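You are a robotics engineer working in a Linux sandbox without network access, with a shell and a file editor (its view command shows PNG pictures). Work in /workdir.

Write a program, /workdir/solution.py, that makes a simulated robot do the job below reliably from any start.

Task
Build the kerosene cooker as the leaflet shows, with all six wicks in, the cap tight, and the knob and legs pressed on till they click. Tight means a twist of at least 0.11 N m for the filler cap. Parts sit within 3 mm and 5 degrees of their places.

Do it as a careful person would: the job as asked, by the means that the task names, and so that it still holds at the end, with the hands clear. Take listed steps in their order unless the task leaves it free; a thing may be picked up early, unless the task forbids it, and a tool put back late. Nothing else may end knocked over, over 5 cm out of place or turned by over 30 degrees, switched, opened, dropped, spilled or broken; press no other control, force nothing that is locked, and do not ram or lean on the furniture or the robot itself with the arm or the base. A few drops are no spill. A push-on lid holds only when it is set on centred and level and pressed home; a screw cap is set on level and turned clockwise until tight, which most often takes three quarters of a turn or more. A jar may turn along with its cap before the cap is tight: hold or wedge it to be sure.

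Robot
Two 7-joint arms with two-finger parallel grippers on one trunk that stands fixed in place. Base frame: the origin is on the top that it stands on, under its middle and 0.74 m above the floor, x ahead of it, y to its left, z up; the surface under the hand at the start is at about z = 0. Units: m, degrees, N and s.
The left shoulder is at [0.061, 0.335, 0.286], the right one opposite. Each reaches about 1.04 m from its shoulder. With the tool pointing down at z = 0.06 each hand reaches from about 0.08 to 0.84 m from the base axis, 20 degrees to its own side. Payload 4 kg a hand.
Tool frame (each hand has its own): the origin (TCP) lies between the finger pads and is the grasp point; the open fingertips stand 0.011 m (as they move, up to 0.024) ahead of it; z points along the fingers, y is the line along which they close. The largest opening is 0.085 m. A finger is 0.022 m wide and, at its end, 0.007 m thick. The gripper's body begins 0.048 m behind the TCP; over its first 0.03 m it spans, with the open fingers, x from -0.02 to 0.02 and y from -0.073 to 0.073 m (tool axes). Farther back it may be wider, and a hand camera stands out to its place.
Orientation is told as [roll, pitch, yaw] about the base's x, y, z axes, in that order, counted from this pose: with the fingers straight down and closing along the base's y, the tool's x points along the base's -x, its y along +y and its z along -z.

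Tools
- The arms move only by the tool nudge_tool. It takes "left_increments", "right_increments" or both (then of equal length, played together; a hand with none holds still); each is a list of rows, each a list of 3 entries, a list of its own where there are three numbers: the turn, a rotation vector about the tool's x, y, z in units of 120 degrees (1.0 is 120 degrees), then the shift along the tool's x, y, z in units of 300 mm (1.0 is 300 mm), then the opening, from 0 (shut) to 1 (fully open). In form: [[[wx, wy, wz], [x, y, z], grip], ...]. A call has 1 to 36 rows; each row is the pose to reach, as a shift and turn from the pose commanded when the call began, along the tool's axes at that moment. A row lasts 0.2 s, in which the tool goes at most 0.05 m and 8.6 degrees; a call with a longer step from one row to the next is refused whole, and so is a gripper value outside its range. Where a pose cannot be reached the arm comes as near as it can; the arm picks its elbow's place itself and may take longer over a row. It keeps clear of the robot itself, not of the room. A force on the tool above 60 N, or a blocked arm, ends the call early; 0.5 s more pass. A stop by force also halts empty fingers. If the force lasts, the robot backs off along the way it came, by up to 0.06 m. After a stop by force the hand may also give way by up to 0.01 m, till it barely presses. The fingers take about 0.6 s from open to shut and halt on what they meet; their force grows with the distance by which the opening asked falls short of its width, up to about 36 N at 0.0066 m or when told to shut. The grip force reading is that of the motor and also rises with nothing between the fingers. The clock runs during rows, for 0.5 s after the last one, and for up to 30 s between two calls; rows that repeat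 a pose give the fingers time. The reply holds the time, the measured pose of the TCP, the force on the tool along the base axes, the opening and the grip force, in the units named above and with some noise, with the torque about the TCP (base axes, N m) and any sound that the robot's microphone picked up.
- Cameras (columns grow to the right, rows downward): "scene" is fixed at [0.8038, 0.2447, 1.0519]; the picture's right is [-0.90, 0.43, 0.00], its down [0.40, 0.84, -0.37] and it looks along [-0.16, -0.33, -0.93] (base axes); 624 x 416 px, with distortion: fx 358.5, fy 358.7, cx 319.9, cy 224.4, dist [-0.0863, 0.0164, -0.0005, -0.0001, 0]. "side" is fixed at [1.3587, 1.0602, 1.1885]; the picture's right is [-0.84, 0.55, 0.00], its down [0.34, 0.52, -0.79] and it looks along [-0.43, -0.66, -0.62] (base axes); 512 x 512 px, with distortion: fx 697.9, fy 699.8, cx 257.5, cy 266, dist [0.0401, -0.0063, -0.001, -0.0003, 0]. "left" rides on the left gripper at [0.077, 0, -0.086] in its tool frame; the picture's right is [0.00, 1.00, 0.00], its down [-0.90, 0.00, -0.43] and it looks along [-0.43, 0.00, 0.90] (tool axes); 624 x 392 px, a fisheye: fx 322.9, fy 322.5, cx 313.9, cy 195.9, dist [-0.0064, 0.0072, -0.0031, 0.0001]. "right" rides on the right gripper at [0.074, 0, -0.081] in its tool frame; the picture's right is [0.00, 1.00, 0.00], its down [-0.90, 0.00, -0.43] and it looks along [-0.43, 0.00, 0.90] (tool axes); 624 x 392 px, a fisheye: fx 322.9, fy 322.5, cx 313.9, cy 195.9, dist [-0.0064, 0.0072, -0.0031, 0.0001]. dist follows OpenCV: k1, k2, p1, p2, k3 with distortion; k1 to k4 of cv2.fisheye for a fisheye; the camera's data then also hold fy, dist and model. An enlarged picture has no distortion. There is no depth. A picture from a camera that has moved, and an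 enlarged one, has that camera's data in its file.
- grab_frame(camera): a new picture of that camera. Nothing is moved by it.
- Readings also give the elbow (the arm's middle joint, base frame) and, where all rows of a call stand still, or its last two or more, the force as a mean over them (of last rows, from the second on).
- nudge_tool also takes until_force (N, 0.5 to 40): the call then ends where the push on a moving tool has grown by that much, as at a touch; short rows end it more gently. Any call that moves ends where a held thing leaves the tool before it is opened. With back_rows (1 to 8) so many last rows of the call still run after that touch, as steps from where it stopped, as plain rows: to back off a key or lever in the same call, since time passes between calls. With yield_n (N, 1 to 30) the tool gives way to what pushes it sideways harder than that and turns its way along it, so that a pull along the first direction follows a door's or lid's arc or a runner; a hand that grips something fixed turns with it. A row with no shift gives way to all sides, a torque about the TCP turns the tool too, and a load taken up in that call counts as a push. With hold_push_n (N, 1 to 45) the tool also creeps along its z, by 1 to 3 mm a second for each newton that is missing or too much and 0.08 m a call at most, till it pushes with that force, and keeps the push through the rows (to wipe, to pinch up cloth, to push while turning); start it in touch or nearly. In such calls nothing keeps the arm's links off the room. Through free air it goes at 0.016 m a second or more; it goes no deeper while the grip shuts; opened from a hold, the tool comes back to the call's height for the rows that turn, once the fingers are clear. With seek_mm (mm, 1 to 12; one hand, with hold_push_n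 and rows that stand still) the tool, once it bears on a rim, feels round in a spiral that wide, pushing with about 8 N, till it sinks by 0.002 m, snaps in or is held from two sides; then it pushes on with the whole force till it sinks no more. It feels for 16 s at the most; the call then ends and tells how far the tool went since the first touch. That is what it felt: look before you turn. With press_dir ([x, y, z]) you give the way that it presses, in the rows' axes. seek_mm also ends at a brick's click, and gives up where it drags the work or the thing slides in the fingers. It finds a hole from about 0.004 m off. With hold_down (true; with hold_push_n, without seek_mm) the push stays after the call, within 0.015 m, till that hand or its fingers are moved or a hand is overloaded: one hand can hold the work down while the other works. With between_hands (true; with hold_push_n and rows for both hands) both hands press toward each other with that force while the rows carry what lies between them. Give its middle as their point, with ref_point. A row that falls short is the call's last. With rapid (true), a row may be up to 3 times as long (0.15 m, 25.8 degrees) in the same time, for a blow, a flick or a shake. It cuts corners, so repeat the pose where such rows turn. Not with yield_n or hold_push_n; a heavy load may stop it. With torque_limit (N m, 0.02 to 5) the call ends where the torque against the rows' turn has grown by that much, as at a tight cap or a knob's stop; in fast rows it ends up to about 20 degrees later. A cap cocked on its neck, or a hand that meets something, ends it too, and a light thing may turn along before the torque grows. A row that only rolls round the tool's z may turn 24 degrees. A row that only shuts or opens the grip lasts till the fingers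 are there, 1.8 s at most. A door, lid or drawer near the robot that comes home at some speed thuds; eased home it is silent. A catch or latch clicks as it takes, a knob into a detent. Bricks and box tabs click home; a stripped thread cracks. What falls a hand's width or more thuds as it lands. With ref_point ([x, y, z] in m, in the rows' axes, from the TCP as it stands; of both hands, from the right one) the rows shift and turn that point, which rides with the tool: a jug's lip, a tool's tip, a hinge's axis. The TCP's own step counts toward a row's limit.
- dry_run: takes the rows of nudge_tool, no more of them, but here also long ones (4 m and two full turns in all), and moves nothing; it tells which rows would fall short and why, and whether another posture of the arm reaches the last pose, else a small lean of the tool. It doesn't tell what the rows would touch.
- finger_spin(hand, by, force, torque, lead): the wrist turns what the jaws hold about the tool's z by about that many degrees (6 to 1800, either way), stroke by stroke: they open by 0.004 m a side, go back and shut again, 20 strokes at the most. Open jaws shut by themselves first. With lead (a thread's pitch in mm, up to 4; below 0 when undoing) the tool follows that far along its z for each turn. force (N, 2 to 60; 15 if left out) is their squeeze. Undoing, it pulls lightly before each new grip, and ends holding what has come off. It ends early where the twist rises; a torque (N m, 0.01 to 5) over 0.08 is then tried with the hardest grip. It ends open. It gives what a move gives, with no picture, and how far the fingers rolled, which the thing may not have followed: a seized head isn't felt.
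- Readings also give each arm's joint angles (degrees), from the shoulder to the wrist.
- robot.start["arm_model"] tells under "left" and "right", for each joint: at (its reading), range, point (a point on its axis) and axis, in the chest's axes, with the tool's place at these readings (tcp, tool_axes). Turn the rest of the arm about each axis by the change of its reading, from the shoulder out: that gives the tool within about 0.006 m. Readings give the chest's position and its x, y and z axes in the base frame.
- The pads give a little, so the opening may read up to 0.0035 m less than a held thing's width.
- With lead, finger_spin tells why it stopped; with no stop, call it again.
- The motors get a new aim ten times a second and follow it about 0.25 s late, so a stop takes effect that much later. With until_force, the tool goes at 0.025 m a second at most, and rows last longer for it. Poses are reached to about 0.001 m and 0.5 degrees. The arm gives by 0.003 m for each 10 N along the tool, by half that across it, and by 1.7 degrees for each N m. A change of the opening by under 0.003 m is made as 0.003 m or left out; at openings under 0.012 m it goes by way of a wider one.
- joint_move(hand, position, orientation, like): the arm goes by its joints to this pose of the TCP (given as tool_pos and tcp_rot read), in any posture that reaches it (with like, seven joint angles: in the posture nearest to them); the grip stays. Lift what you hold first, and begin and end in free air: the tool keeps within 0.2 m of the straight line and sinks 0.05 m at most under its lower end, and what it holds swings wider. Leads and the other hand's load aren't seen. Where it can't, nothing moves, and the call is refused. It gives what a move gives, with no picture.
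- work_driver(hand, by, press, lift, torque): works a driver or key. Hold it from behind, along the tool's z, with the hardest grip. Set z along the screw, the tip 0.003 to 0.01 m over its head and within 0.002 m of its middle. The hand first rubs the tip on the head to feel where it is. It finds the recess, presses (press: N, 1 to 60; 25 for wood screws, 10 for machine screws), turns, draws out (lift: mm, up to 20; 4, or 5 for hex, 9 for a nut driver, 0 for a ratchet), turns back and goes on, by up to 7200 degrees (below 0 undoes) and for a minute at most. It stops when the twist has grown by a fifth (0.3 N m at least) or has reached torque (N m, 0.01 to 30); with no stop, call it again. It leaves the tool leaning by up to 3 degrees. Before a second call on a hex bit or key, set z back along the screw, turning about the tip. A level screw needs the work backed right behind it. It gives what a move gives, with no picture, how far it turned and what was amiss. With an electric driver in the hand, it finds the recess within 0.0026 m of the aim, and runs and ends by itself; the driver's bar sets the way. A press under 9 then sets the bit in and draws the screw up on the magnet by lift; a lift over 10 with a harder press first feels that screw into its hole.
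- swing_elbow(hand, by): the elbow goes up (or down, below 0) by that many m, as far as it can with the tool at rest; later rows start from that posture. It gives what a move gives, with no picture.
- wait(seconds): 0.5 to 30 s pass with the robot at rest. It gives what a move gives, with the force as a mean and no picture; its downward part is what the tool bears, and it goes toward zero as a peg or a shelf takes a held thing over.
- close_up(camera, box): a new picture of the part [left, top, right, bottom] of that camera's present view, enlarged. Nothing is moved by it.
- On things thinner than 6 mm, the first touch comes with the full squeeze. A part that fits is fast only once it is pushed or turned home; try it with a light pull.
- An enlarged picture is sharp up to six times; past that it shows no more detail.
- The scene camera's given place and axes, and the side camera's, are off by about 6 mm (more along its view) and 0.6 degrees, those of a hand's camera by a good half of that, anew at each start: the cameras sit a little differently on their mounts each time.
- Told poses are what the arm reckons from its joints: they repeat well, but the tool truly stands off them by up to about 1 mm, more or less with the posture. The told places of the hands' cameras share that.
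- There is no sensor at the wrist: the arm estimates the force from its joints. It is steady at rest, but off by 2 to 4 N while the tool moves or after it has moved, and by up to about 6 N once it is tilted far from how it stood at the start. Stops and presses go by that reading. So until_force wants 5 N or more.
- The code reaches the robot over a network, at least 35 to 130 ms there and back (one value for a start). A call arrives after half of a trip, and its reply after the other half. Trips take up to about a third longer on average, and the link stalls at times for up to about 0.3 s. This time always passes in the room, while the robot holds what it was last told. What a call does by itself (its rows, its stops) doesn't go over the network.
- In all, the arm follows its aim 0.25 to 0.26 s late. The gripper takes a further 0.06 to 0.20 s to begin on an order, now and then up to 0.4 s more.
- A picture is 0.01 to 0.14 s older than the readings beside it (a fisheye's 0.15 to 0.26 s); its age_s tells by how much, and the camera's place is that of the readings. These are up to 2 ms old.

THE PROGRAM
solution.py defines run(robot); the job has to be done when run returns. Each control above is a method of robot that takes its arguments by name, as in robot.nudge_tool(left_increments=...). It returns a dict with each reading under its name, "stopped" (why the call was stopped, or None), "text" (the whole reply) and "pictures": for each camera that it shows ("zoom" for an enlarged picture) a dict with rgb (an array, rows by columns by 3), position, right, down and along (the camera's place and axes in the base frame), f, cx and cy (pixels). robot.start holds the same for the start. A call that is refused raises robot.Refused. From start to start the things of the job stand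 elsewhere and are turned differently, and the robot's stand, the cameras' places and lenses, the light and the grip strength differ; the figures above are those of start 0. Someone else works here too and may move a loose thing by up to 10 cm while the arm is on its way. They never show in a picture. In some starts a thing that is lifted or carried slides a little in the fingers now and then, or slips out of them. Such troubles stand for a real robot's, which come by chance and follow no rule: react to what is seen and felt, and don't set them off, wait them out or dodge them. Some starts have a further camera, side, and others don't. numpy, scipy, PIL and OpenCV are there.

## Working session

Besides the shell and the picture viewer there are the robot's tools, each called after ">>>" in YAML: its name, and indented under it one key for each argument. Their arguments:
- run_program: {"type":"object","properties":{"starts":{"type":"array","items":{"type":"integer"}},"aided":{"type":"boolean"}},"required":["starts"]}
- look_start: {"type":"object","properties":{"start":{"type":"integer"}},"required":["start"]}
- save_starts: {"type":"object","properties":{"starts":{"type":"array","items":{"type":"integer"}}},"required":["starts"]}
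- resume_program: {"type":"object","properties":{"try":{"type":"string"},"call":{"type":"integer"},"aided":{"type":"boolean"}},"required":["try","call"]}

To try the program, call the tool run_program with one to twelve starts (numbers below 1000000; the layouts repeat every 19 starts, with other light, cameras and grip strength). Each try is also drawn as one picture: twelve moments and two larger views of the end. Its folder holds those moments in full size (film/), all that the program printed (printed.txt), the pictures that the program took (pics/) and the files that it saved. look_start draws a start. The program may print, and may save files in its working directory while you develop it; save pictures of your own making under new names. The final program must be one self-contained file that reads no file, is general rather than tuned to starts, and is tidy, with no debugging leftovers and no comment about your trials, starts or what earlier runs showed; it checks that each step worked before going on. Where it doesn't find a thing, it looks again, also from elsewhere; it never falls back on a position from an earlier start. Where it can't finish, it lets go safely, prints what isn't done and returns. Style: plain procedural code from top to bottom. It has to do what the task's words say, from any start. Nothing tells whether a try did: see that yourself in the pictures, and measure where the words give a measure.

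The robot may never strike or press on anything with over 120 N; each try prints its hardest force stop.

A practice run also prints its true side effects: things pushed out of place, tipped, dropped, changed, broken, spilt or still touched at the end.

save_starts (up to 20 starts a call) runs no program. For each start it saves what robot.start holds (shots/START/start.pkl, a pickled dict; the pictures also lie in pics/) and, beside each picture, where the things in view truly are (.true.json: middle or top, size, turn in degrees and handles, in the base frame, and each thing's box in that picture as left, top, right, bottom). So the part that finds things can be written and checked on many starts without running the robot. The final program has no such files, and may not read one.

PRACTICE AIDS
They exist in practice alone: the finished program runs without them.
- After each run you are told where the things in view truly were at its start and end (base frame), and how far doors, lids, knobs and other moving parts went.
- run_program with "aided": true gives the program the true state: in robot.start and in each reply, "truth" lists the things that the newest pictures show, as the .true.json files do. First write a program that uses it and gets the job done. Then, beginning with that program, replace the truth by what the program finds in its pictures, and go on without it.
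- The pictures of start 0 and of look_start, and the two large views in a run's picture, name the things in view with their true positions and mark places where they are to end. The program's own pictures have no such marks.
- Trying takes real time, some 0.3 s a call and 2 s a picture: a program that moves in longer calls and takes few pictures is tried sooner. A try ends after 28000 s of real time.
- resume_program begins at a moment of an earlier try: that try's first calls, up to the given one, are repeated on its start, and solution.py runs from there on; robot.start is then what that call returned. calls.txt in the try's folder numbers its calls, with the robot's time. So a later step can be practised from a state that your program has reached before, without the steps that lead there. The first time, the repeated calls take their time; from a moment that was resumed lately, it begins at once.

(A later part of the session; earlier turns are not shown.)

```bash
cd /workdir; cat dev/src/10_head.py dev/src/60_find.py; cat dev/dbg.py
```

```text
"""Builds the kerosene cooker in the leaflet's order: knob and cap, six wicks, small sleeve, wide
sleeve, flame spreader, heat shield, three legs, pan ring.

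Every thing has a small outline model. It is found by matching that outline to the edges in the
cameras' pictures, measured again just before it is gripped, once more in the fingers, and a last
time in its place. Poses are 4 x 4 matrices in the base frame; a thing's own frame lies in the
middle of its foot, with z along its axis.
"""
from contextlib import suppress
from types import SimpleNamespace

import cv2
import numpy as np
from scipy.optimize import least_squares
from scipy.spatial.transform import Rotation

MM = 0.001
HANDS = ("left", "right")
UP = np.array([0.0, 0.0, 1.0])
BOARD_TOP = 9 * MM

S = SimpleNamespace()


class Trouble(Exception):
    """A step that cannot be carried out as things stand."""


class OutOfSight(Trouble):
    """A place that no hand's camera can be brought to look at."""


    """Something turned out otherwise than planned; the step is planned anew."""


# ---------------------------------------------------------------- poses

def unit(v):
    return v / (np.linalg.norm(v, axis=-1, keepdims=True) + 1e-12)


def pose(position=(0, 0, 0), turn=None):
    T = np.eye(4)
    T[:3, 3] = position
    if turn is not None:
        T[:3, :3] = turn
    return T


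def turn_by(rotvec):
    return pose(turn=Rotation.from_rotvec(rotvec).as_matrix())


def turn_z(degrees):
    c, s = np.cos(np.radians(degrees)), np.sin(np.radians(degrees))
    return np.array([[c, -s, 0, 0], [s, c, 0, 0], [0, 0, 1, 0], [0, 0, 0, 1.0]])


def turn_y(degrees):
    c, s = np.cos(np.radians(degrees)), np.sin(np.radians(degrees))
    return np.array([[c, 0, s, 0], [0, 1, 0, 0], [-s, 0, c, 0], [0, 0, 0, 1.0]])


def inverse(T):
    return np.linalg.inv(T)


def apply(T, points):
    return np.asarray(points) @ T[:3, :3].T + T[:3, 3]


def shifted(T, by):
    return pose(T[:3, 3] + by, T[:3, :3])


def rotvec_of(T):
    return Rotation.from_matrix(T[:3, :3]).as_rotvec()


def angle_between(a, b):
    return np.degrees(np.arccos(np.clip(unit(a) @ unit(b), -1, 1)))


def turn_between(A, B):
    return np.degrees(np.arccos(np.clip((np.sum(A[:3, :3] * B[:3, :3]) - 1) / 2, -1, 1)))


def tilt_of(T):
    return angle_between(T[:3, 2], UP)


def heading(v):
    return np.degrees(np.arctan2(v[1], v[0]))


def polar(radius, degrees):
    return radius * np.cos(np.radians(degrees)), radius * np.sin(np.radians(degrees))


def grid(centre, reach, step):
    """Points on the table, row by row, in a square around (x, y)."""
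    steps = np.arange(-round(reach / step), round(reach / step) + 1) * step
    return np.stack(np.meshgrid(centre[0] + steps, centre[1] + steps, 0), axis=-1).reshape(-1, 3)


DOWN = turn_y(180)


# ---------------------------------------------------------------- finding the parts

CAN_LIE = ("cap", "knob", "wick", "leg", "small sleeve", "wide sleeve", "shield")
CAN_FLIP = ("cap", "knob", "spreader", "ring")
KEPT_WITH = {"leg": ("shield", "wide sleeve", "small sleeve", "spreader", "cap"), "wick": ("ring", "knob")}


def others_than(*names):
    carried = [held.name for held in S.held.values()]
    return [(kind, T) for name, (kind, T) in S.things.items()
            if name not in names and name not in carried and len(SHAPES[kind].solids)]


def stance_at(kind, toward, tilt):
    """A pose with the thing's middle at the origin."""
    return turn_z(toward) @ turn_y(tilt) @ pose(-UP * SHAPES[kind].height / 2)


def level_ways(kind, spots, turn_step):
    """The ways a thing can rest on a level floor over these spots, as (stances, spots, penalty):
    upright, upside down and on its side."""
    form, ways = SHAPES[kind], []
    levels = np.array([floor_under(spots, 0.004), floor_under(spots, -0.004)])
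    for level in np.unique(levels):
        floor = spots[(levels == level).any(axis=0)] + UP * level
        ways.append(([stance_at(kind, 0, 0)], floor + UP * form.height / 2, 0))
        if kind in CAN_FLIP:
            ways.append(([stance_at(kind, 0, 180)], floor + UP * form.height / 2, 0.02 if kind in CAN_LIE else 0.12))
        if kind in CAN_LIE:
            lying = [stance_at(kind, toward, 90) for toward in np.arange(0, 360, turn_step)]
            ways.append((lying, floor + UP * form.radius, 0.02))
    return ways


def height_map(name, spots, reach, cell):
    """How high all but one thing stand around the spots, as an image, and each spot's index in it."""
    low, high = spots.min(axis=0), spots.max(axis=0)
    cells = grid((low + high) / 2, (high - low).max() / 2 + reach + 2 * cell, cell)
    count = round(np.sqrt(len(cells)))
    heights, cloud = floor_under(cells).astype(np.float32), obstacles([name], posts=False)
    cloud = cloud[((cloud > cells[0]) & (cloud < cells[-1]))[:, :2].all(axis=1)]
    index = [np.round((points - cells[0]) / cell).astype(int) @ (1, count, 0) for points in (cloud, spots)]
    np.maximum.at(heights, index[0], cloud[:, 2])
    return cv2.morphologyEx(heights.reshape(count, count), cv2.MORPH_CLOSE, np.ones((3, 3))), index[1]


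def leaning_ways(name, kind, spots, turn_step):
    """The ways a thing can rest on edges and on other things: let down on them at each tilt, it
    stays at those tilts at which its middle comes lowest."""
    form, cell = SHAPES[kind], 0.003
    heights, index = height_map(name, spots, size_of(kind), cell)
    window = np.ones((2 * int(size_of(kind) / cell) + 1,) * 2)
    uneven = cv2.morphologyEx(heights, cv2.MORPH_GRADIENT, window).ravel()[index] > 0.004
    spots, index = spots[uneven], index[uneven]
    surface = surface_points(kind, min(form.radius, 0.012))
    tilts = np.linspace(-180, 180, 4 * round(90 / max(turn_step / 2, 4)), endpoint=False)
    ways = [([], [], penalty) for penalty in (0.03, 0.05, 0.04 if kind in CAN_LIE else 0.13)]
    for toward in np.arange(0, 180, turn_step) if len(spots) else ():
        stances, lifts = [stance_at(kind, toward, tilt) for tilt in tilts], []
        for stance in stances:
            points = apply(stance, surface)
            points = points[points[:, 2].argsort()]
            under, lowest = np.unique(np.round(points / cell).astype(int) @ (1, len(heights), 0), return_index=True)
            lifts.append((heights.ravel()[under[:, None] + index] - points[lowest, 2:].astype(np.float32)).max(axis=0))
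        stable = np.less(lifts, np.minimum(np.roll(lifts, 1, axis=0), np.roll(lifts, -1, axis=0)))
        for tilt, stance, lift, stays in zip(np.abs(tilts), stances, lifts, stable):
            if tilt % 90 == 0:
                stays &= lift > floor_under(spots) + (form.radius if tilt == 90 else form.height / 2) + 0.003
            if stays.any() and (tilt <= 90 or kind in CAN_FLIP):
                way = ways[int(tilt / 90 + 0.5)]
                way[0].append(stance)
                way[1].append(spots[stays] + UP * lift[stays, None])
    return [way for way in ways if way[0]]


def overlap(kind, T, others):
    """The share of a thing in this pose that would lie inside other things."""
    core = apply(T, [(x + dx, y + dy, z) for inner, outer, z0, z1, x, y in SHAPES[kind].solids
                     for z in np.linspace(z0, z1, int((z1 - z0) / 0.005) + 3)[1:-1]
                     for dx, dy, _ in around((inner + outer) / 2, z, int(outer / MM) + 1)])
    inside = np.zeros(len(core), bool)
    for other, U in others:
        inner, outer, z0, z1, x, y = SHAPES[other].solids.T[:, :, None]
        px, py, pz = apply(inverse(U), core).T
        away = np.hypot(px - x, py - y)
        inside |= ((away >= inner) & (away < outer) & (pz > z0) & (pz < z1)).any(axis=0)
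    return inside.mean()


def onto_streak(T, views):
    """Slides a lying leg along its own line, either way round, till body and pin cover its blue streak."""
    across, along = np.meshgrid(np.arange(-7, 8), np.arange(-25, 147))
    points = apply(level_sideways("leg", T), np.dstack([0 * along, across, along]) * MM) + UP * 2 * MM
    strip = sum(np.log(sample(view.rgb, project(view, points))[..., 0] + 10) for view in views)
    strip = strip - strip[:, [0, -1]].mean(axis=1, keepdims=True)
    strip = np.clip(strip / max(np.median(strip[:, 7]), 0.01), 0, 1) - 0.5
    covers = [(rows[k + 2:k + 107, 3:12].sum() + rows[k + 107:k + 120, 5:10].sum(), U @ pose(UP * (k - 25) * MM))
              for rows, U in ((strip, T), (strip[::-1], end_for_end("leg", T))) for k in range(51)]
    note("pin", round(max(c for c, _ in covers[:51])), round(max(c for c, _ in covers[51:])))  #DBG
    return max(covers, key=lambda cover: cover[0])[1]


def fit_flat(name, kind, T, views, slack):
    """Measures a thing that may have been shifted and turned by about slack mm, but not tipped."""
    swing = np.degrees(slack * MM / max(SHAPES[kind].radius, SHAPES[kind].height / 2))
    return fit(kind, T, views, (slack, slack, 0.15, 0.15, 0.15, swing), pose(middle_of(kind, T)), others_than(name),
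               slack / 2.5 * MM)


def refit(name, kind, T, views, slack=3.0):
    """Measures a resting thing anew, starting from a pose that is right to about slack mm. A tipped
    one is taken to stand on its lowest point, unless that is well off the floor."""
    look, blue_views = as_seen(kind, T, views)
    if look != kind:
        T = onto_streak(fit_flat(name, kind, T, views, slack)[0], blue_views)
    form, others, fits = SHAPES[kind], others_than(name), []
    swing = np.degrees(slack * MM / max(form.radius, form.height / 2))
    pivot = pose(middle_of(kind, T)) @ turn_z(heading(T[:3, 2]))
    level = min(tilt_of(T) % 90, -tilt_of(T) % 90) < 1.5
    if level and apply(T, SURFACES[kind])[:, 2].min() < floor_under(pivot[:3, 3], 0.005) + 0.002:
        return fit_flat(name, kind, T, views, slack)
    for over in (0, -1, 1, -2, 2):
        start = pivot @ turn_y(over * min(swing + 1, 6)) @ inverse(pivot) @ T
        foot = min(apply(start, SURFACES[kind]), key=lambda point: point[2])
        gap = min((foot[2] - floor_under(foot, margin) for margin in (-0.003, 0.003)), key=abs)
        down = UP * gap * (abs(gap) < 0.005)
        spread = (slack, slack, 0.3 if abs(gap) < 0.005 else slack, swing, swing, swing)
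        U, share = fit(kind, shifted(start, -down), views, spread, pose(foot - down, pivot[:3, :3]), others,
                       slack / 2.5 * MM)
        fits.append((U, share - 0.005 * abs(over)))
    return max(fits, key=lambda found: found[1])


def shade_of(kind, T, views, others):
    """How well a thing in this pose shows its colour, from 0 to 1. White tells nothing on the bright burner."""
    kind, views = as_seen(kind, T, views)
    colour, points, shades = SHAPES[kind].colour, apply(T, SHAPES[kind].face), []
    for view in views if colour and (colour != "white" or floor_under(T[:3, 3]) <= BOARD_TOP) else ():
        pixels = project(view, points[in_sight(view, points, others)])
        shades += list(sample(colour_field(view, colour), pixels[None])[0]) if len(pixels) else []
    return np.mean(shades) if shades else 0.5


def best_ways(name, kind, views, spots, step, count=1, most=1.0):
    """The best rough (score, penalty, pose) matches for each way of resting whose penalty is not
    over most, best first."""
    form, rough = SHAPES[kind], []
    turns = np.clip(round(3 * max(form.radius, form.height / 2) / step), 12, 36 if form.radius > 0.01 else 90)
    ways = level_ways(kind, spots, 360 / turns) + (leaning_ways(name, kind, spots, 360 / turns) if most > 0.02 else [])
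    look = "ring band" if kind == "ring" else kind
    for stances, places, penalty in [way for way in ways if way[2] <= most]:
        for score, T in best_matches(look, views, stances, places, step, count, 0.02):
            if kind == "ring":
                score, T = best_matches(kind, views, [T @ turn_z(a) for a in range(0, 120, 2)],
                                        grid((0, 0), step, step / 2), step)[0]
            rough.append((score - penalty - min(overlap(kind, T, others_than(name)), 0.3), penalty, T))
    return sorted(rough, key=lambda match: -match[0])


def settle_on(name, kind, views, near, reach, step):
    """Tries every way of resting close to a point. Returns the best score and pose."""
    others, found = others_than(name), []
    rough = best_ways(name, kind, views, grid(near, reach, step), step)
    for first, penalty, T in [match for match in rough[:4] if match[0] > 0.6 * rough[0][0]] or rough[:1]:
        T, share = refit(name, kind, T, views, 1.5 * step / MM)
        found.append((0.75 * share + 0.25 * first + 0.3 * (shade_of(kind, T, views, others) - 0.7) - penalty
                      - min(2 * overlap(kind, T, others), 0.5), T))
        note("   cand", kind, first, share, shade_of(kind, T, views, others), overlap(kind, T, others), found[-1][0], fmt(T)) if getattr(S, "verbose", 0) else 0  #DBG
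    return max(found, key=lambda match: match[0])


def search(name, kind, views, centre, reach, count=3, anywhere=False):
    """Likely poses of a thing in wide pictures of the table around a point, as (score, pose), best
    first. Unless it may be anywhere, it is taken to stand clear of the other things."""
    form = SHAPES[kind]
    step = np.clip(size_of(kind) / 12, 0.0025, 0.006)
    spots = grid(centre, reach, step)
    for other, T in () if anywhere else others_than(name, "ring"):
        if tilt_of(T) < 45:
            spots = spots[np.linalg.norm((spots - T[:3, 3])[:, :2], axis=1) > SHAPES[other].radius + 0.5 * form.radius]
    places, found = [], []
    for most in (0.02, 1.0):
        rough = best_ways(name, kind, views, spots, step, count, most)
        enough = len(found) + count
        for score, _, T in rough:
            middle = middle_of(kind, T)
            if (score >= min(0.6 * rough[0][0], rough[0][0]) and len(found) < enough
                    and all(np.linalg.norm(middle - other) > 2 * step for other in places)):
                places.append(middle)
                found.append(settle_on(name, kind, views, middle, 3 * step, step / 2))
                if found[-1][0] > 0.65:
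                    break
        if max(score for score, _ in found) > 0.5:
            break
    return sorted(found, key=lambda match: -match[0])


def hole_rows_brightness(T, views):
    """How bright the small sleeve is where its rows of holes should run; they lie nearer its foot."""
    shades = []
    for view in views:
        facing = heading(apply(inverse(T), eye_pose(view)[:3, 3]))
        points = [(*polar(24.45, facing + a), 10.3 + 7 * row) for a in range(-40, 41, 2) for row in range(7)]
        shades.append(np.log(sample(view.rgb, project(view, apply(T, np.array(points) * MM))[None]) + 10).mean())
    return np.mean(shades)


def right_way_round(kind, T, views):
    """Turns a thing's pose end for end where its holes or its bore show that it lies the other way."""
    flipped = end_for_end(kind, T)
    if kind == "small sleeve" and tilt_of(T) > 45:
        note("holes", hole_rows_brightness(T, views), hole_rows_brightness(flipped, views))  #DBG
        return min((T, flipped), key=lambda U: hole_rows_brightness(U, views))
    if kind + " bore" not in SHAPES:
        return T
    facing = [(unit(eye_pose(view)[:3, 3] - U[:3, 3]) @ -U[:3, 2], k, view)
              for k, U in enumerate((T, flipped)) for view in views]
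    squareness, end, view = max(facing, key=lambda choice: choice[0])
    if squareness < 0.3:
        return T
    share = fit(kind + " bore", (T, flipped)[end], [view], (0.4, 0.4, 0.4, 1, 1, 1), coarse=0.3 * MM)[1]
    note("bore", kind, end, share, squareness)  #DBG
    return (T, flipped)[end if share > 0.45 else 1 - end]


def nearest_hand(point):
    return min(HANDS, key=lambda hand: np.linalg.norm(S.shoulder[hand] - point))


def examine(name, kind, near):
    """Looks closely at a thing from two sides. Returns whether it is there, and notes its pose."""
    hand = nearest_hand(near)
    make_way(hand)
    toward = heading(S.shoulder[hand] - near)
    radius = size_of(kind) + 0.02
    views = [look_at(hand, near, radius, 0.19 + radius, aside=polar(0.13, toward + turn)) for turn in (60, -60)]
    score, T = settle_on(name, kind, views, near, 0.016, 0.0016)
    T, share = refit(name, kind, T, views, 1.0)
    note("examine", name, score, share, fmt(T))  #DBG
    there = score + share > 0.72
    if there:
        if kind + " bore" in SHAPES and abs(T[2, 2]) < 0.5:
            aside = max((0.16 * T[:2, 2], -0.16 * T[:2, 2]), key=lambda way: way @ (S.shoulder[hand] - near)[:2])
            views = [look_at(hand, middle_of(kind, T), radius, 0.19 + radius, aside=aside)]
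            T = refit(name, kind, T, views, 1.0)[0]
        S.things[name] = (kind, right_way_round(kind, T, views))
    return there


def find(name, kind):
    """Looks for a thing that is not where it was: first around there, then all over the table."""
    S.things.pop(name, None)
    tank, left, right = (S.things[thing][1][:3, 3] for thing in ("tank", "left board", "right board"))
    places = [tank, left, right] + [(board + S.shoulder[hand] * (1, 1, 0)) / 2
                                    for board, hand in ((left, "left"), (right, "right"))]
    last = S.last_seen.get(name, tank) * (1, 1, 0)
    tried = []
    for k, centre in enumerate([last] + sorted(places, key=lambda place: np.linalg.norm(place - last))):
        hand = nearest_hand(centre)
        make_way(hand)
        reach = 0.25 if k else 0.15
        found = []
        with suppress(OutOfSight):
            found = search(name, kind, survey_views(hand, centre, reach), centre, reach, 4, anywhere=True)
        for score, T in found[:3]:
            middle = middle_of(kind, T)
            note("find", name, score, fmt(T))  #DBG
            if score > 0.25 and all(np.linalg.norm(middle - other) > 0.012 for other in tried):
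                tried.append(middle)
                with suppress(OutOfSight):
                    if examine(name, kind, middle):
                        return
    raise Trouble(f"the {name} is nowhere to be seen")


def survey_board(hand, views):
    """Notes where a board, its row of holders and the parts on and around it stand."""
    board = S.things[hand + " board"][1]
    board = best_matches("board", views, [pose(turn=board[:3, :3]) @ turn_z(a) for a in range(-5, 6)],
                         grid(board[:2, 3], 0.04, 0.003), 0.003)[0][1]
    board = fit("board", board, views, (3, 3, 0.1, 0.05, 0.05, 1), coarse=2 * MM)[0]
    S.things[hand + " board"] = ("board", board)
    stances = [pose(UP * BOARD_TOP, board[:3, :3]) @ turn_z(a) for a in (0, 90)]
    rows = {row: best_matches(row + " row", views, stances, grid(board[:2, 3], 0.17, 0.002), 0.002)[0] for row in ROWS}
    row = max(rows, key=lambda row: rows[row][0])
    T, share = fit(row + " row", rows[row][1], views, (2, 2, 0.3, 0.1, 0.1, 1.5), coarse=1.2 * MM)
    note(row, rows[row][0], share, fmt(inverse(board) @ T))  #DBG
    if share < 0.27:
        raise Trouble(f"no row of holders shows on the {hand} board")
    for k, y in enumerate(ROWS[row]):
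        place = pose(apply(T, (0, y * MM, 0)) * (1, 1, 0) + UP * BOARD_TOP)
        S.things[f"{row} {k + 1}"], S.things[f"{row} holder {k + 1}"] = (row, place), (row + " holder", place)
    for kind in KEPT_WITH[row]:
        score, T = search(kind, kind, views, board[:2, 3], 0.26)[0]
        S.last_seen[kind] = board[:3, 3]
        note(kind, score, fmt(T))  #DBG
        if score > 0.35:
            S.things[kind] = (kind, T)

np.set_printoptions(suppress=True, linewidth=200, legacy='1.25')
def overlay(view, items, scale=1, others=()):
    im=cv2.resize(np.clip(view.rgb[...,::-1],0,255).astype(np.uint8),None,fx=scale,fy=scale,interpolation=cv2.INTER_CUBIC)
    for kind,T in items:
        f=SHAPES[kind]
        P=apply(T,outline(kind,T,eye_pose(view)[:3,3],max(f.radius,f.height/2)/10)[0]); P=P[in_sight(view,P,others)]
        for u,v in (project(view,P)+.5)*scale-.5:
            cv2.circle(im,(int(u*16),int(v*16)),16,(255,0,255),-1,cv2.LINE_AA,4)
    return im
def fmt(T):
    return '[%.1f %.1f %.1f] tilt %.1f hd %.0f yaw %.1f'%(*(T[:3,3]*1000),tilt_of(T),heading(T[:3,2]),heading(T[:3,0]))
import pickle as _pk, time as _tm
_T0=_tm.time(); _VIEWS=[]; _N=[0]; _LOG=[]; _FIRST=[True]
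def note(*a):
    line=' '.join(str(round(float(x),3)) if isinstance(x,(float,np.floating)) else str(x) for x in a)
    line='[%d t%.0f r%.0f v%d] '%(_N[0],getattr(S,'reading',{}).get('time',0),_tm.time()-_T0,len(_VIEWS)-1)+line
    if hasattr(S,'robot'):
        open('notes.txt','a').write(line+'\n')
    else: print(line)
def trace(name,arguments,reply):
    _N[0]+=1; _LOG[:]=[reply]
    with open('state.pkl','ab') as f: _pk.dump((_N[0]-1,_pk.dumps({k:v for k,v in S.__dict__.items() if k not in('robot','reading') and (k!='lens' or _N[0]==1 or _FIRST[0])})),f)
    _FIRST[0]=False
    h=arguments.get('hand') or next((k[:-11] for k in arguments if k.endswith('_increments')),None)
    if name in('close_up','grab_frame'): return
    h=h or 'left'
    opts={k:v for k,v in arguments.items() if not k.endswith('_increments') and k not in('like','orientation','position')}
    extra=[l for l in reply['text'].split('\n') if not l.startswith(('time','left_','right_','chest','left joints','right joints'))]
    T=tool_pose(h)
    open('trace.txt','a').write('%d t%.1f %s %s n%d %s p%s rot%s F%s M%s w%.1f g%.0f j7 %.0f sw %.0f %s\n'%(_N[0],reply['time'],name,h,len(arguments.get(h+'_increments',[])),opts,np.round(T[:3,3]*1000,1),reply[h+'_tcp_rot'],reply[h+'_wrist_force'],reply[h+'_wrist_torque'],reply[h+'_gripper_width']*1000,reply[h+'_finger_force'],joints_of(h)[6],swivel_of(h),extra))
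def keep_view(view):
    d=dict(view.__dict__); d['rgb']=view.rgb.astype(np.uint8); d['maps']={}
    d['things']=dict(S.things); d['held']={k:dict(v.__dict__) for k,v in S.held.items()}; d['mount_error']=dict(S.mount_error); d['truth']=S.reading.get('truth'); d['call']=_N[0]
    _VIEWS.append(1)
    with open('views.pkl','ab') as f: _pk.dump(d,f)
def load_views(run):
    out=[]
    with open(run+'/views.pkl','rb') as f:
        while True:
            try: d=_pk.load(f)
            except EOFError: return out
            d['rgb']=d['rgb'].astype(np.float32); out.append(SimpleNamespace(**d))

def restore(robot,run,call):
    """state as it was when call+1 was made"""
    S.robot,S.reading=robot,dict(robot.start); _N[0]=call
    import os; S.shunned=[]; S.bumps=0
    if os.path.exists('/workdir/runs/'+run+'/state.pkl'):
        with open('/workdir/runs/'+run+'/state.pkl','rb') as f:
            while True:
                try: n,d=_pk.load(f)
                except EOFError: break
                if n>call: break
                S.__dict__.update(_pk.loads(d))
    else:
        st=_pk.load(open('/workdir/shots/%s/start.pkl'%run.split('start')[1],'rb'))
        set_up(SimpleNamespace(start=st)); S.robot,S.reading=robot,dict(robot.start)
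        v=[v for v in load_views('/workdir/runs/'+run) if v.call<=call][-1]
        S.things=v.things; S.held={k:SimpleNamespace(**h) for k,h in v.held.items()}; S.mount_error=v.mount_error
        S.opening={h:0 if h in S.held else width_of(h) for h in HANDS}

def last(hand):
    r=_LOG[0]; return bool(r['stopped']), r[hand+'_wrist_force'], r.get('heard','')
```

```bash
cd /workdir; cat dev/src/40_arms.py dev/src/50_survey.py
```

```text
# ---------------------------------------------------------------- the arms and the room they need

UPPER_ARM, FOREARM, WRIST_TO_TOOL = 0.4208, 0.3143, 0.3095
JOINT_SIGNS = {"left": np.array([-1, 1, 1, 1, 1, 1, 1]), "right": np.array([1, 1, -1, 1, -1, 1, -1])}
JOINT_LIMITS = np.array([165, 115, 165, 141, 160, 111, 158])
OPEN = 0.085


def command(name, **arguments):
    reply = getattr(S.robot, name)(**arguments)
    S.reading.update(reply)
    S.clicks += any(sound in str(reply.get("heard", "")) for sound in ("snap", "click"))
    trace(name, arguments, reply)  #DBG
    return reply


def tool_pose(hand):
    turn = Rotation.from_euler("xyz", S.reading[hand + "_tcp_rot"], degrees=True).as_matrix()
    return pose(S.reading[hand + "_tool_pos"], turn) @ DOWN


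def joints_of(hand):
    return np.array(S.reading[hand + "_joint angles"])


def width_of(hand):
    return S.reading[hand + "_gripper_width"]


def arm_links(hand, joints):
    """The elbow's and the wrist's place and the tool's pose at these joint angles."""
    a = joints * JOINT_SIGNS[hand]
    elbow = pose(S.shoulder[hand]) @ turn_z(a[0]) @ turn_y(a[1]) @ pose(UP * UPPER_ARM)
    wrist = elbow @ turn_z(a[2]) @ turn_y(a[3]) @ pose(UP * FOREARM)
    tool = wrist @ turn_z(a[4]) @ turn_y(a[5]) @ turn_z(a[6] + 180) @ pose(UP * WRIST_TO_TOOL)
    return elbow[:3, 3], wrist[:3, 3], tool


def elbow_axes(hand, wrist):
    out = unit(wrist - S.shoulder[hand])
    up = unit(UP - out * out[2])
    return out, up, np.cross(up, out) * (1 if hand == "left" else -1)


def swivel_of(hand):
    """By how many degrees the elbow is swung outward from straight up."""
    elbow, wrist, _ = arm_links(hand, joints_of(hand))
    _, up, side = elbow_axes(hand, wrist)
    return heading([(elbow - S.shoulder[hand]) @ up, (elbow - S.shoulder[hand]) @ side])


def posture(hand, T, swivel=15):
    """Joint angles for a tool pose with the elbow up, or None if it is not well within reach."""
    wrist = apply(T, (0, 0, -WRIST_TO_TOOL))
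    span = np.linalg.norm(wrist - S.shoulder[hand])
    if not 0.2 < span < 0.716:
        return None
    out, up, side = elbow_axes(hand, wrist)
    along = (UPPER_ARM ** 2 - FOREARM ** 2 + span ** 2) / (2 * span)
    rise, swing = polar(np.sqrt(max(UPPER_ARM ** 2 - along ** 2, 0)), swivel)
    upper = unit(out * along + up * rise + side * swing)
    forward = 1 if upper[:2] @ out[:2] > 0 else -1
    a1, a2 = heading(upper * forward), forward * angle_between(upper, UP)
    A = (turn_z(a1) @ turn_y(a2))[:3, :3]
    lower = A.T @ (wrist - S.shoulder[hand] - upper * UPPER_ARM)
    a3, a4 = heading(lower), angle_between(lower, UP)
    M = (A @ (turn_z(a3) @ turn_y(a4))[:3, :3]).T @ (T @ turn_z(180))[:3, :3]
    joints = np.array([a1, a2, a3, a4, heading(M[:, 2]), angle_between(M[:, 2], UP), heading([-M[2, 0], M[2, 1]])])
    return joints * JOINT_SIGNS[hand] if (np.abs(joints) < JOINT_LIMITS).all() and joints[5] > 12 else None


def strain(joints):
    """Grows from 0 as a posture nears a joint's limit or the arm's full stretch."""
    return (np.sum(np.clip((np.abs(joints) - JOINT_LIMITS) / 30 + 1, 0, 1) ** 2)
            + np.clip((45 - joints[3]) / 20, 0, 1) ** 2 + np.clip((35 - joints[5]) / 20, 0, 1) ** 2)


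def surface_points(kind, rise=0.012):
    """Points all over a thing, in its own frame, to keep the hands off."""
    if kind == "leaflet":
        k, y = np.meshgrid(np.linspace(0, 1.06, 22), np.linspace(-0.225, 0.225, 31))
        return np.c_[0.008 - 0.16 * k.ravel(), y.ravel(), 0.258 * k.ravel()]
    if kind == "board":
        return np.vstack([np.linspace(line[:3], line[3:], 60) for line in SHAPES[kind].lines])
    points = []
    for inner, outer, z0, z1, x, y in SHAPES[kind].solids:
        levels = [(outer, z) for z in np.linspace(z0, z1, int((z1 - z0) / rise) + 2)]
        for r, z in levels + [(r, z1) for r in np.arange(inner, outer - 0.002, 0.008)]:
            points += [(x + dx, y + dy, z) for dx, dy, _ in around(r, z, int(2 * np.pi * r / 0.006) + 4)]
    return np.array(points)


SURFACES = {kind: surface_points(kind) for kind in SHAPES}


def obstacles(without=(), posts=True):
    carried = [held.name for held in S.held.values()]
    clouds = [apply(T, SURFACES[kind]) for name, (kind, T) in S.things.items()
              if name not in without and name not in carried]
    if posts:
        clouds.append([(x + dx, y + dy, z)
                       for x, y, top in ((0, 0, 0.7), (*S.shoulder["left"][:2], 0.2), (*S.shoulder["right"][:2], 0.2))
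                       for z in np.arange(0, top, 0.025) for dx, dy, _ in around(0.06, z, 14)])
    return np.vstack([np.zeros((1, 3))] + clouds)


def floor_under(points, margin=0.0):
    """The height of the table, board or tank under each point."""
    height = np.zeros(np.shape(points)[:-1])
    for kind, T in S.things.values():
        if kind == "board":
            local = np.abs(apply(inverse(T), points)[..., :2])
            height = np.maximum(height, BOARD_TOP * (local < np.array([0.15, 0.14]) + margin).all(axis=-1))
        for radius, level in TANK_LEVELS if kind == "tank" else ():
            away = np.linalg.norm(points[..., :2] - T[:2, 3], axis=-1)
            height = np.maximum(height, level * MM * (away < radius * MM + margin))
    return height


def floor_gap(T, boxes):
    corners = apply(T, np.stack([np.where(pick, boxes[:, 1], boxes[:, 0]) for pick in np.ndindex(2, 2, 2)]))
    return (corners[..., 2] - floor_under(corners)).min()


def hand_clearance(T, width, cloud):
    """How far the hand stays off the points, 0.04 m at most, and off the floor."""
    boxes, local = hand_boxes(width), apply(inverse(T), cloud)
    low, high = boxes[:, 0], boxes[:, 1]
    local = local[((local > low.min(axis=0) - 0.04) & (local < high.max(axis=0) + 0.04)).all(axis=1)]
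    outside = np.maximum(low[:, None] - local, local - high[:, None])
    gaps = np.linalg.norm(np.maximum(outside, 0), axis=2) + np.minimum(outside.max(axis=2), 0)
    return gaps.min(initial=0.04), floor_gap(T, boxes)


def arm_clearance(hand, joints, cloud):
    elbow, wrist, _ = arm_links(hand, joints)
    cloud = cloud[(cloud[:, 2] > min(wrist[2], elbow[2], 0.28) - 0.1)
                  & (np.linalg.norm(cloud[:, :2] - S.shoulder[hand][:2], axis=1) > 0.07)]
    links = np.vstack([np.linspace(S.shoulder[hand], elbow, 10), np.linspace(elbow, wrist, 8)])
    return np.linalg.norm(cloud[:, None] - links, axis=2).min(initial=1) - 0.05


def box_around(kind):
    form = SHAPES[kind]
    return np.array([[(-form.radius, -form.radius, 0), (form.radius, form.radius, form.height)]])


def lift_needed(T, boxes, cloud, margin):
    """How far boxes, given in the frame T, must rise to pass over the points and the floor."""
    boxes = boxes + np.array([-margin, margin])[:, None]
    span = apply(T, np.stack([np.where(pick, boxes[:, 1], boxes[:, 0]) for pick in np.ndindex(2, 2, 2)]))[..., :2]
    cloud = cloud[((cloud[:, :2] > span.min(axis=(0, 1))) & (cloud[:, :2] < span.max(axis=(0, 1)))).all(axis=1)]
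    local, ray = apply(inverse(T), cloud), np.where(np.abs(T[2, :3]) < 1e-6, 1e-6, T[2, :3])
    a, b = (boxes[:, None, 0] - local) / ray, (boxes[:, None, 1] - local) / ray
    enter, leave = np.minimum(a, b).max(axis=2), np.maximum(a, b).min(axis=2)
    return (-enter[enter < leave]).max(initial=-floor_gap(T, boxes))


# ---------------------------------------------------------------- moving

def lose_sight(name, point):
    S.last_seen[name] = np.array(point)
    S.things.pop(name, None)
    raise Again(f"the {name} is not where it was")


def check_load(hand):
    held = S.held[hand]
    if width_of(hand) < held.width - 2.5 * MM:
        del S.held[hand]
        middle = middle_of(held.kind, tool_pose(hand) @ held.pose)
        S.upset |= np.linalg.norm((middle - S.things["tank"][1][:3, 3])[:2]) < 0.14 + size_of(held.kind)
        print(f"the {held.name} slipped out of the fingers")
        note("dropped", held.name, fmt(tool_pose(hand) @ held.pose))  #DBG
        lose_sight(held.name, middle)


def play(hand, path, **options):
    """Runs the tool through a list of poses, one for each row. Returns the last reply."""
    for _ in range(len(path) // 20 + 3):
        start = inverse(tool_pose(hand))
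        rows = []
        for T in path[:36]:
            step = start @ T
            if rows and turn_between(step, np.eye(4)) > 170:
                break
            rows.append([(np.degrees(rotvec_of(step)) / 120).tolist(), (step[:3, 3] / 0.3).tolist(),
                         S.opening[hand] / OPEN])
        reply = command("nudge_tool", **{hand + "_increments": rows}, **options)
        if hand in S.held and S.opening[hand] == 0:
            check_load(hand)
        rest = path[len(rows):]
        if reply["stopped"] or not rest:
            return reply
        path = between(tool_pose(hand), rest[0], 0.04) + rest[1:]
    raise Again(f"the {hand} arm cannot follow its way")


def between(A, B, step, turn=7.0):
    """Poses on the straight way from A to B, at most step m and turn degrees apart."""
    count = int(max(np.linalg.norm(B[:3, 3] - A[:3, 3]) / step, turn_between(A, B) / turn)) + 1
    rotvec = rotvec_of(inverse(A) @ B)
    return [shifted(A @ turn_by(rotvec * k / count), (B[:3, 3] - A[:3, 3]) * k / count) for k in range(1, count + 1)]


def line_to(hand, goal, step=0.015, rest=0, **options):
    return play(hand, between(tool_pose(hand), goal, step, 4.0) + [goal] * rest, **options)


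def rise(hand, by, step=0.012, rest=0):
    return line_to(hand, shifted(tool_pose(hand), UP * by), step, rest)


def set_opening(hand, width):
    S.opening[hand] = float(np.clip(width, 0, OPEN))
    return play(hand, [tool_pose(hand)] * (2 if width > 0 else 4))


def within_reach(hand, T):
    """The pose, leaned about the fingertips as far as it takes to bring the wrist within reach."""
    for _ in range(25):
        arm = apply(T, (0, 0, -WRIST_TO_TOOL)) - S.shoulder[hand]
        span = np.linalg.norm(arm)
        if 0.24 < span < 0.718:
            break
        axis = unit(np.cross(T[:3, 2], arm)) * np.radians(1.5 if span > 0.5 else -1.5)
        T = pose(T[:3, 3], turn_by(axis)[:3, :3] @ T[:3, :3])
    return T


def crossing(hand, start, goal):
    """Poses straight across from start to goal, on which the tool turns the way its joints allow."""
    first, last = joints_of(hand), posture(hand, goal, np.clip(swivel_of(hand), 0, 30))
    last = posture(hand, goal) if last is None else last
    if last is None:
        return [start] + between(start, goal, 0.015, 5.0)
    errors = [rotvec_of(inverse(arm_links(hand, q)[2]) @ T) for q, T in ((first, start), (last, goal))]
    count = int(max(np.linalg.norm(goal[:2, 3] - start[:2, 3]) / 0.015, np.abs(last - first).max() / 8)) + 1
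    path = []
    for k in np.linspace(0, 1, count + 1):
        T = arm_links(hand, first + k * (last - first))[2] @ turn_by(errors[0] + k * (errors[1] - errors[0]))
        T[:3, 3] = start[:3, 3] + k * (goal[:3, 3] - start[:3, 3])
        path.append(T)
    return path


def paced(corners, step):
    """Rows along a chain of poses, which start and end gently."""
    fine = [corners[0]]
    for T in corners[1:]:
        fine += between(fine[-1], T, step / 6, 7.6 / 6)
    effort = np.cumsum([0] + [max(np.linalg.norm(A[:3, 3] - B[:3, 3]) / step, turn_between(A, B) / 7.6)
                              for A, B in zip(fine, fine[1:])])
    rows, k = [], 0
    while k < len(fine) - 1:
        stride = min(1, 0.4 + 0.6 * effort[k], 0.3 + 0.4 * (effort[-1] - effort[k]))
        k = max(k + 1, np.searchsorted(effort, effort[k] + stride, side="right") - 1)
        rows.append(fine[k])
    return rows


def travel(hand, goal):
    """Goes to a pose in free air, over all that stands on the way. A load is kept low."""
    if swivel_of(hand) > 36 and joints_of(hand)[6] < 130:
        command("swing_elbow", hand=hand, by=0.2)
    start, cloud, held = tool_pose(hand), obstacles(posts=False), S.held.get(hand)
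    boxes = np.vstack([hand_boxes(width_of(hand)), hand_boxes(S.opening[hand])])
    straight = crossing(hand, start, goal)
    heights = np.array([T[2, 3] for T in straight])
    way = np.arange(len(straight)) * max(np.linalg.norm(goal[:2, 3] - start[:2, 3]) / len(straight), 0.006)
    if held:
        heights[1:-1] = 0
    path, margin = straight, 0.016 + 0.03 * S.bumps
    for _ in range(2):
        needed = [T[2, 3] + max(lift_needed(T, boxes, cloud, margin),
                                lift_needed(T @ held.pose, box_around(held.kind), cloud, margin) if held else -1)
                  for T in path]
        slopes = 1.2 * np.maximum(np.abs(way - way[:, None]) - 0.017, 0)
        heights = (np.maximum(heights, needed) - slopes).max(axis=1) if held else np.maximum(
            heights, (needed - slopes / 2).max(axis=1))
        path = [within_reach(hand, pose((*T[:2, 3], z), T[:3, :3])) for T, z in zip(straight, heights)]
    reply = play(hand, paced([start] + path + [goal], 0.03 if held else 0.044) + [goal])
    if not reply["stopped"] and off_pose(hand, goal):
        reply = line_to(hand, goal, rest=1)
    if reply["stopped"] and "left the tool" not in reply["stopped"]:
        S.bumps, S.upset = S.bumps + 1, True
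        rise(hand, 0.05)
        raise (Again if S.bumps < 3 else Trouble)(f"the {hand} hand met something on its way")


def off_pose(hand, goal):
    T = tool_pose(hand)
    return np.linalg.norm(T[:3, 3] - goal[:3, 3]) > 0.004 or turn_between(T, goal) > 2.5


def home_pose(hand):
    """High and out to the hand's own side, with the wrist in the middle of its range."""
    side = 25 if hand == "left" else -25
    return pose(S.shoulder[hand] + (*polar(0.42, side), 0.06)) @ turn_z(side + 180) @ DOWN


def straighten(hand):
    """Brings the arm home by its joints, which also puts the elbow back up."""
    T = tool_pose(hand)
    if T[2, 3] < 0.33:
        line_to(hand, within_reach(hand, shifted(T, UP * (0.34 - T[2, 3]))), 0.03)
    goal = home_pose(hand)
    angles = Rotation.from_matrix((goal @ DOWN)[:3, :3]).as_euler("xyz", degrees=True)
    command("joint_move", hand=hand, position=goal[:3, 3].tolist(), orientation=angles.tolist(),
            like=posture(hand, goal).tolist())


def go_home(hand):
    if np.linalg.norm(tool_pose(hand)[:3, 3] - home_pose(hand)[:3, 3]) > 0.02:
        travel(hand, home_pose(hand))


def make_way(hand):
    """Gets a hand ready for work and the other one out of its way."""
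    go_home(HANDS[hand == "left"])
    if not -25 < swivel_of(hand) < 75:
        straighten(hand)


# ---------------------------------------------------------------- taking pictures and finding the work

def photograph(camera, point, radius):
    """An enlarged picture of the ball with this radius around a point."""
    lens = S.lens[camera]
    eye = S.mount[camera] if camera == "scene" else tool_pose(camera) @ S.mount[camera]
    local = apply(inverse(eye @ S.mount_error[camera]), point)
    off_axis = np.radians(angle_between(local, UP))
    bend = np.tan if camera == "scene" else float
    size = np.array(lens["rgb"].shape[1::-1])
    centre = np.clip(unit(local[:2]) * lens["f"] * bend(off_axis) + (lens["cx"], lens["cy"]), 20, size - 20)
    half = np.minimum(max(lens["f"] * bend(np.arctan(radius / np.linalg.norm(local))), 40),
                      np.minimum(centre, size - centre))
    box = np.round([*(centre - half), *(centre + half)]).astype(int).tolist()
    picture = command("close_up", camera=camera, box=box)["pictures"]["zoom"]
    if camera == "scene":
        view = make_view(camera, picture)
    else:
        tool = camera_pose(picture) @ inverse(S.mount[camera])
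        tool[:3, 3] = tool_pose(camera)[:3, 3]
        view = make_view(camera, picture, tool, width_of(camera))
    keep_view(view)  #DBG
    return view


def look_pose(hand, point, distance, aside=(0, 0), off_axis=12, yaws=range(0, 360, 15)):
    """A tool pose whose camera looks at a point from about above it, moved aside by (x, y)."""
    cloud, now, choices = obstacles(), joints_of(hand), []
    sight = unit(np.array([*-np.array(aside), -distance])) * distance
    for lean in (0, 15, 30, -15, 45):
        for yaw in yaws:
            T = turn_z(yaw) @ turn_y(lean) @ DOWN
            ray = apply(T @ turn_y(-off_axis), UP * distance)
            T = shifted(T, point - ray - apply(T, S.mount[hand][:3, 3]))
            joints = posture(hand, T)
            if joints is not None:
                cost = angle_between(ray, sight) / 8 + 2 * strain(joints) + np.abs(joints - now).max() / 90
                choices.append((cost, T, joints))
    for _, T, joints in sorted(choices, key=lambda choice: choice[0]):
        if min(*hand_clearance(T, OPEN, cloud), arm_clearance(hand, joints, cloud)) > 0.02:
            return T
    raise OutOfSight("there is no place to look from")


def look_at(hand, point, radius, distance, **where):
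    travel(hand, look_pose(hand, point, distance, **where))
    return photograph(hand, point, radius)


def find_layout(camera):
    """Finds the tank, the two boards and the leaflet in a picture of the whole table."""
    for hand in HANDS:
        go_home(hand)
    ahead = np.array([0.45, 0, 0])
    view = photograph(camera, ahead, 0.7) if camera == "scene" else look_at(camera, ahead, 0.7, 0.55)
    score, tank = best_matches("tank", [view], [np.eye(4)], grid((0.5, 0), 0.36, 0.006), 0.006)[0]
    spots = grid(tank[:2, 3], 0.42, 0.008)
    away = np.linalg.norm(spots - tank[:3, 3], axis=1)
    pairs = []
    for first in best_matches("board", [view], [turn_z(a) for a in range(0, 180, 4)],
                              spots[(away > 0.24) & (away < 0.4)], 0.008, 3, 0.1):
        across = heading(first[1][:3, 3] - tank[:3, 3]) + 90
        pair = [best_matches("board", [view], [turn_z(across + a) for a in range(-24, 25, 2)],
                             grid(near, reach, 0.005), 0.005)[0]
                for near, reach in ((first[1][:2, 3], 0.03), (2 * tank[:2, 3] - first[1][:2, 3], 0.14))]
        pairs.append((pair[0][0] + pair[1][0], sorted((T for _, T in pair), key=lambda T: -T[1, 3])))
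    board_score, boards = max(pairs, key=lambda pair: pair[0])
    ahead = unit(np.cross(boards[0][:3, 3] - boards[1][:3, 3], UP))
    leaflet = best_matches("leaflet", [view], [turn_z(heading(ahead) + a) for a in range(-24, 25, 2)],
                           grid(tank[:3, 3] - 0.21 * ahead, 0.16, 0.008), 0.008)[0]
    note("layout", score, board_score, leaflet[0])  #DBG
    if score < 0.15 or board_score < 0.5:
        raise Trouble("the tank and the boards are not in sight")
    S.things = {"tank": ("tank", tank), "left board": ("board", boards[0]), "right board": ("board", boards[1]),
                "leaflet": ("leaflet", leaflet[1])}


def measure_tank(view, near, reach, yaw_known):
    """The tank's pose as one picture has it, with no trust in the camera's mounting."""
    yaws = np.arange(-6, 7, 3) if yaw_known else np.arange(0, 60, 4)
    rough = best_matches("tank", [view], [pose(turn=near[:3, :3]) @ turn_z(a) for a in yaws],
                         grid(near[:2, 3], reach, 0.003), 0.003)[0][1]
    fits = [fit("tank", rough @ turn_z(a), [view], (5, 5, 6, 1, 1, 4), coarse=1.6 * MM)
            for a in ([0] if yaw_known else range(0, 360, 60))]
    note("tank", [round(q, 2) for _, q in fits], fmt(max(fits, key=lambda found: found[1])[0]))  #DBG
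    return max(fits, key=lambda found: found[1])


def calibrate(hand, yaw_known):
    """Looks at the tank from several sides, which tells how the hand's camera really sits."""
    make_way(hand)
    seen, tank = [], S.things["tank"][1]
    outward = heading(tank[:3, 3] - S.shoulder[hand]) + 180
    side = 1 if joints_of(hand)[6] * JOINT_SIGNS[hand][6] < 0 else -1
    for turn, distance, off_axis in ((105, 0.27, 14), (35, 0.2, 24), (-35, 0.26, 8), (-105, 0.21, 22)):
        view = look_at(hand, apply(tank, UP * 0.06), 0.115 if seen else 0.14, distance, off_axis=off_axis,
                       yaws=[outward + side * turn + a for a in (-10, 0, 10)])
        T, share = measure_tank(view, tank, 0.018 if seen else 0.11, yaw_known or bool(seen))
        if share > 0.5:
            seen.append((view.told, inverse(eye_pose(view)) @ T))
            tank = pose((*T[:2, 3], 0)) @ turn_z(heading(T[:3, 0]))
    if len(seen) < 3:
        raise Trouble("the tank does not show clearly")

    def unpack(x):
        return pose(x[:3] * MM) @ turn_by(np.radians(x[3:6])), tank @ pose(x[6:9] * MM) @ turn_z(x[9])

    def misfit(x):
        error, T = unpack(x)
        rows = [x[:3] / 5, x[3:6] / 0.6, [x[8] / 0.4]]
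        for told, in_camera in seen:
            off = pose(-UP * 0.07) @ inverse(T) @ told @ error @ in_camera @ pose(UP * 0.07)
            rows += [off[:3, 3] / (0.25 * MM), np.degrees(rotvec_of(off)) / 0.1]
        return np.concatenate(rows)

    solved = least_squares(misfit, np.zeros(10))
    if np.abs(solved.fun).max() > 10:
        raise Trouble("the tank has not stayed in one place")
    S.mount_error[hand], tank = unpack(solved.x)
    S.things["tank"] = ("tank", tank)
    note("calibration", hand, np.round(solved.x, 2), np.round(solved.fun[7:].reshape(-1, 6) * ([.25] * 3 + [.1] * 3), 2).tolist(), fmt(tank))  #DBG


def survey_views(hand, centre, reach=0.26):
    """Two wide pictures of the table around a point, from places some way apart."""
    outward, distance = heading(np.array(centre) - S.shoulder[hand]) + 180, 0.18 + reach
    return [look_at(hand, np.array([*centre[:2], 0.0]), 1.12 * reach, distance, off_axis=9,
                    aside=polar(0.27 * distance, outward + turn)) for turn in (70, -70)]


def set_up(robot):
    S.robot, S.reading = robot, dict(robot.start)
    S.things, S.held, S.done, S.last_seen, S.shunned = {}, {}, [], {}, []
    S.clicks, S.bumps, S.upset = 0, 0, False
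    S.opening = {hand: OPEN for hand in HANDS}
    S.shoulder = {hand: np.array([*robot.start["arm_model"][hand]["point"][0][:2], 0])
                  + robot.start["chest position"] for hand in HANDS}
    S.lens = robot.start["pictures"]
    S.mount = {hand: inverse(tool_pose(hand)) @ camera_pose(S.lens[hand]) for hand in HANDS}
    S.mount["scene"] = camera_pose(S.lens["scene"])
    S.mount_error = {camera: np.eye(4) for camera in S.mount}
```

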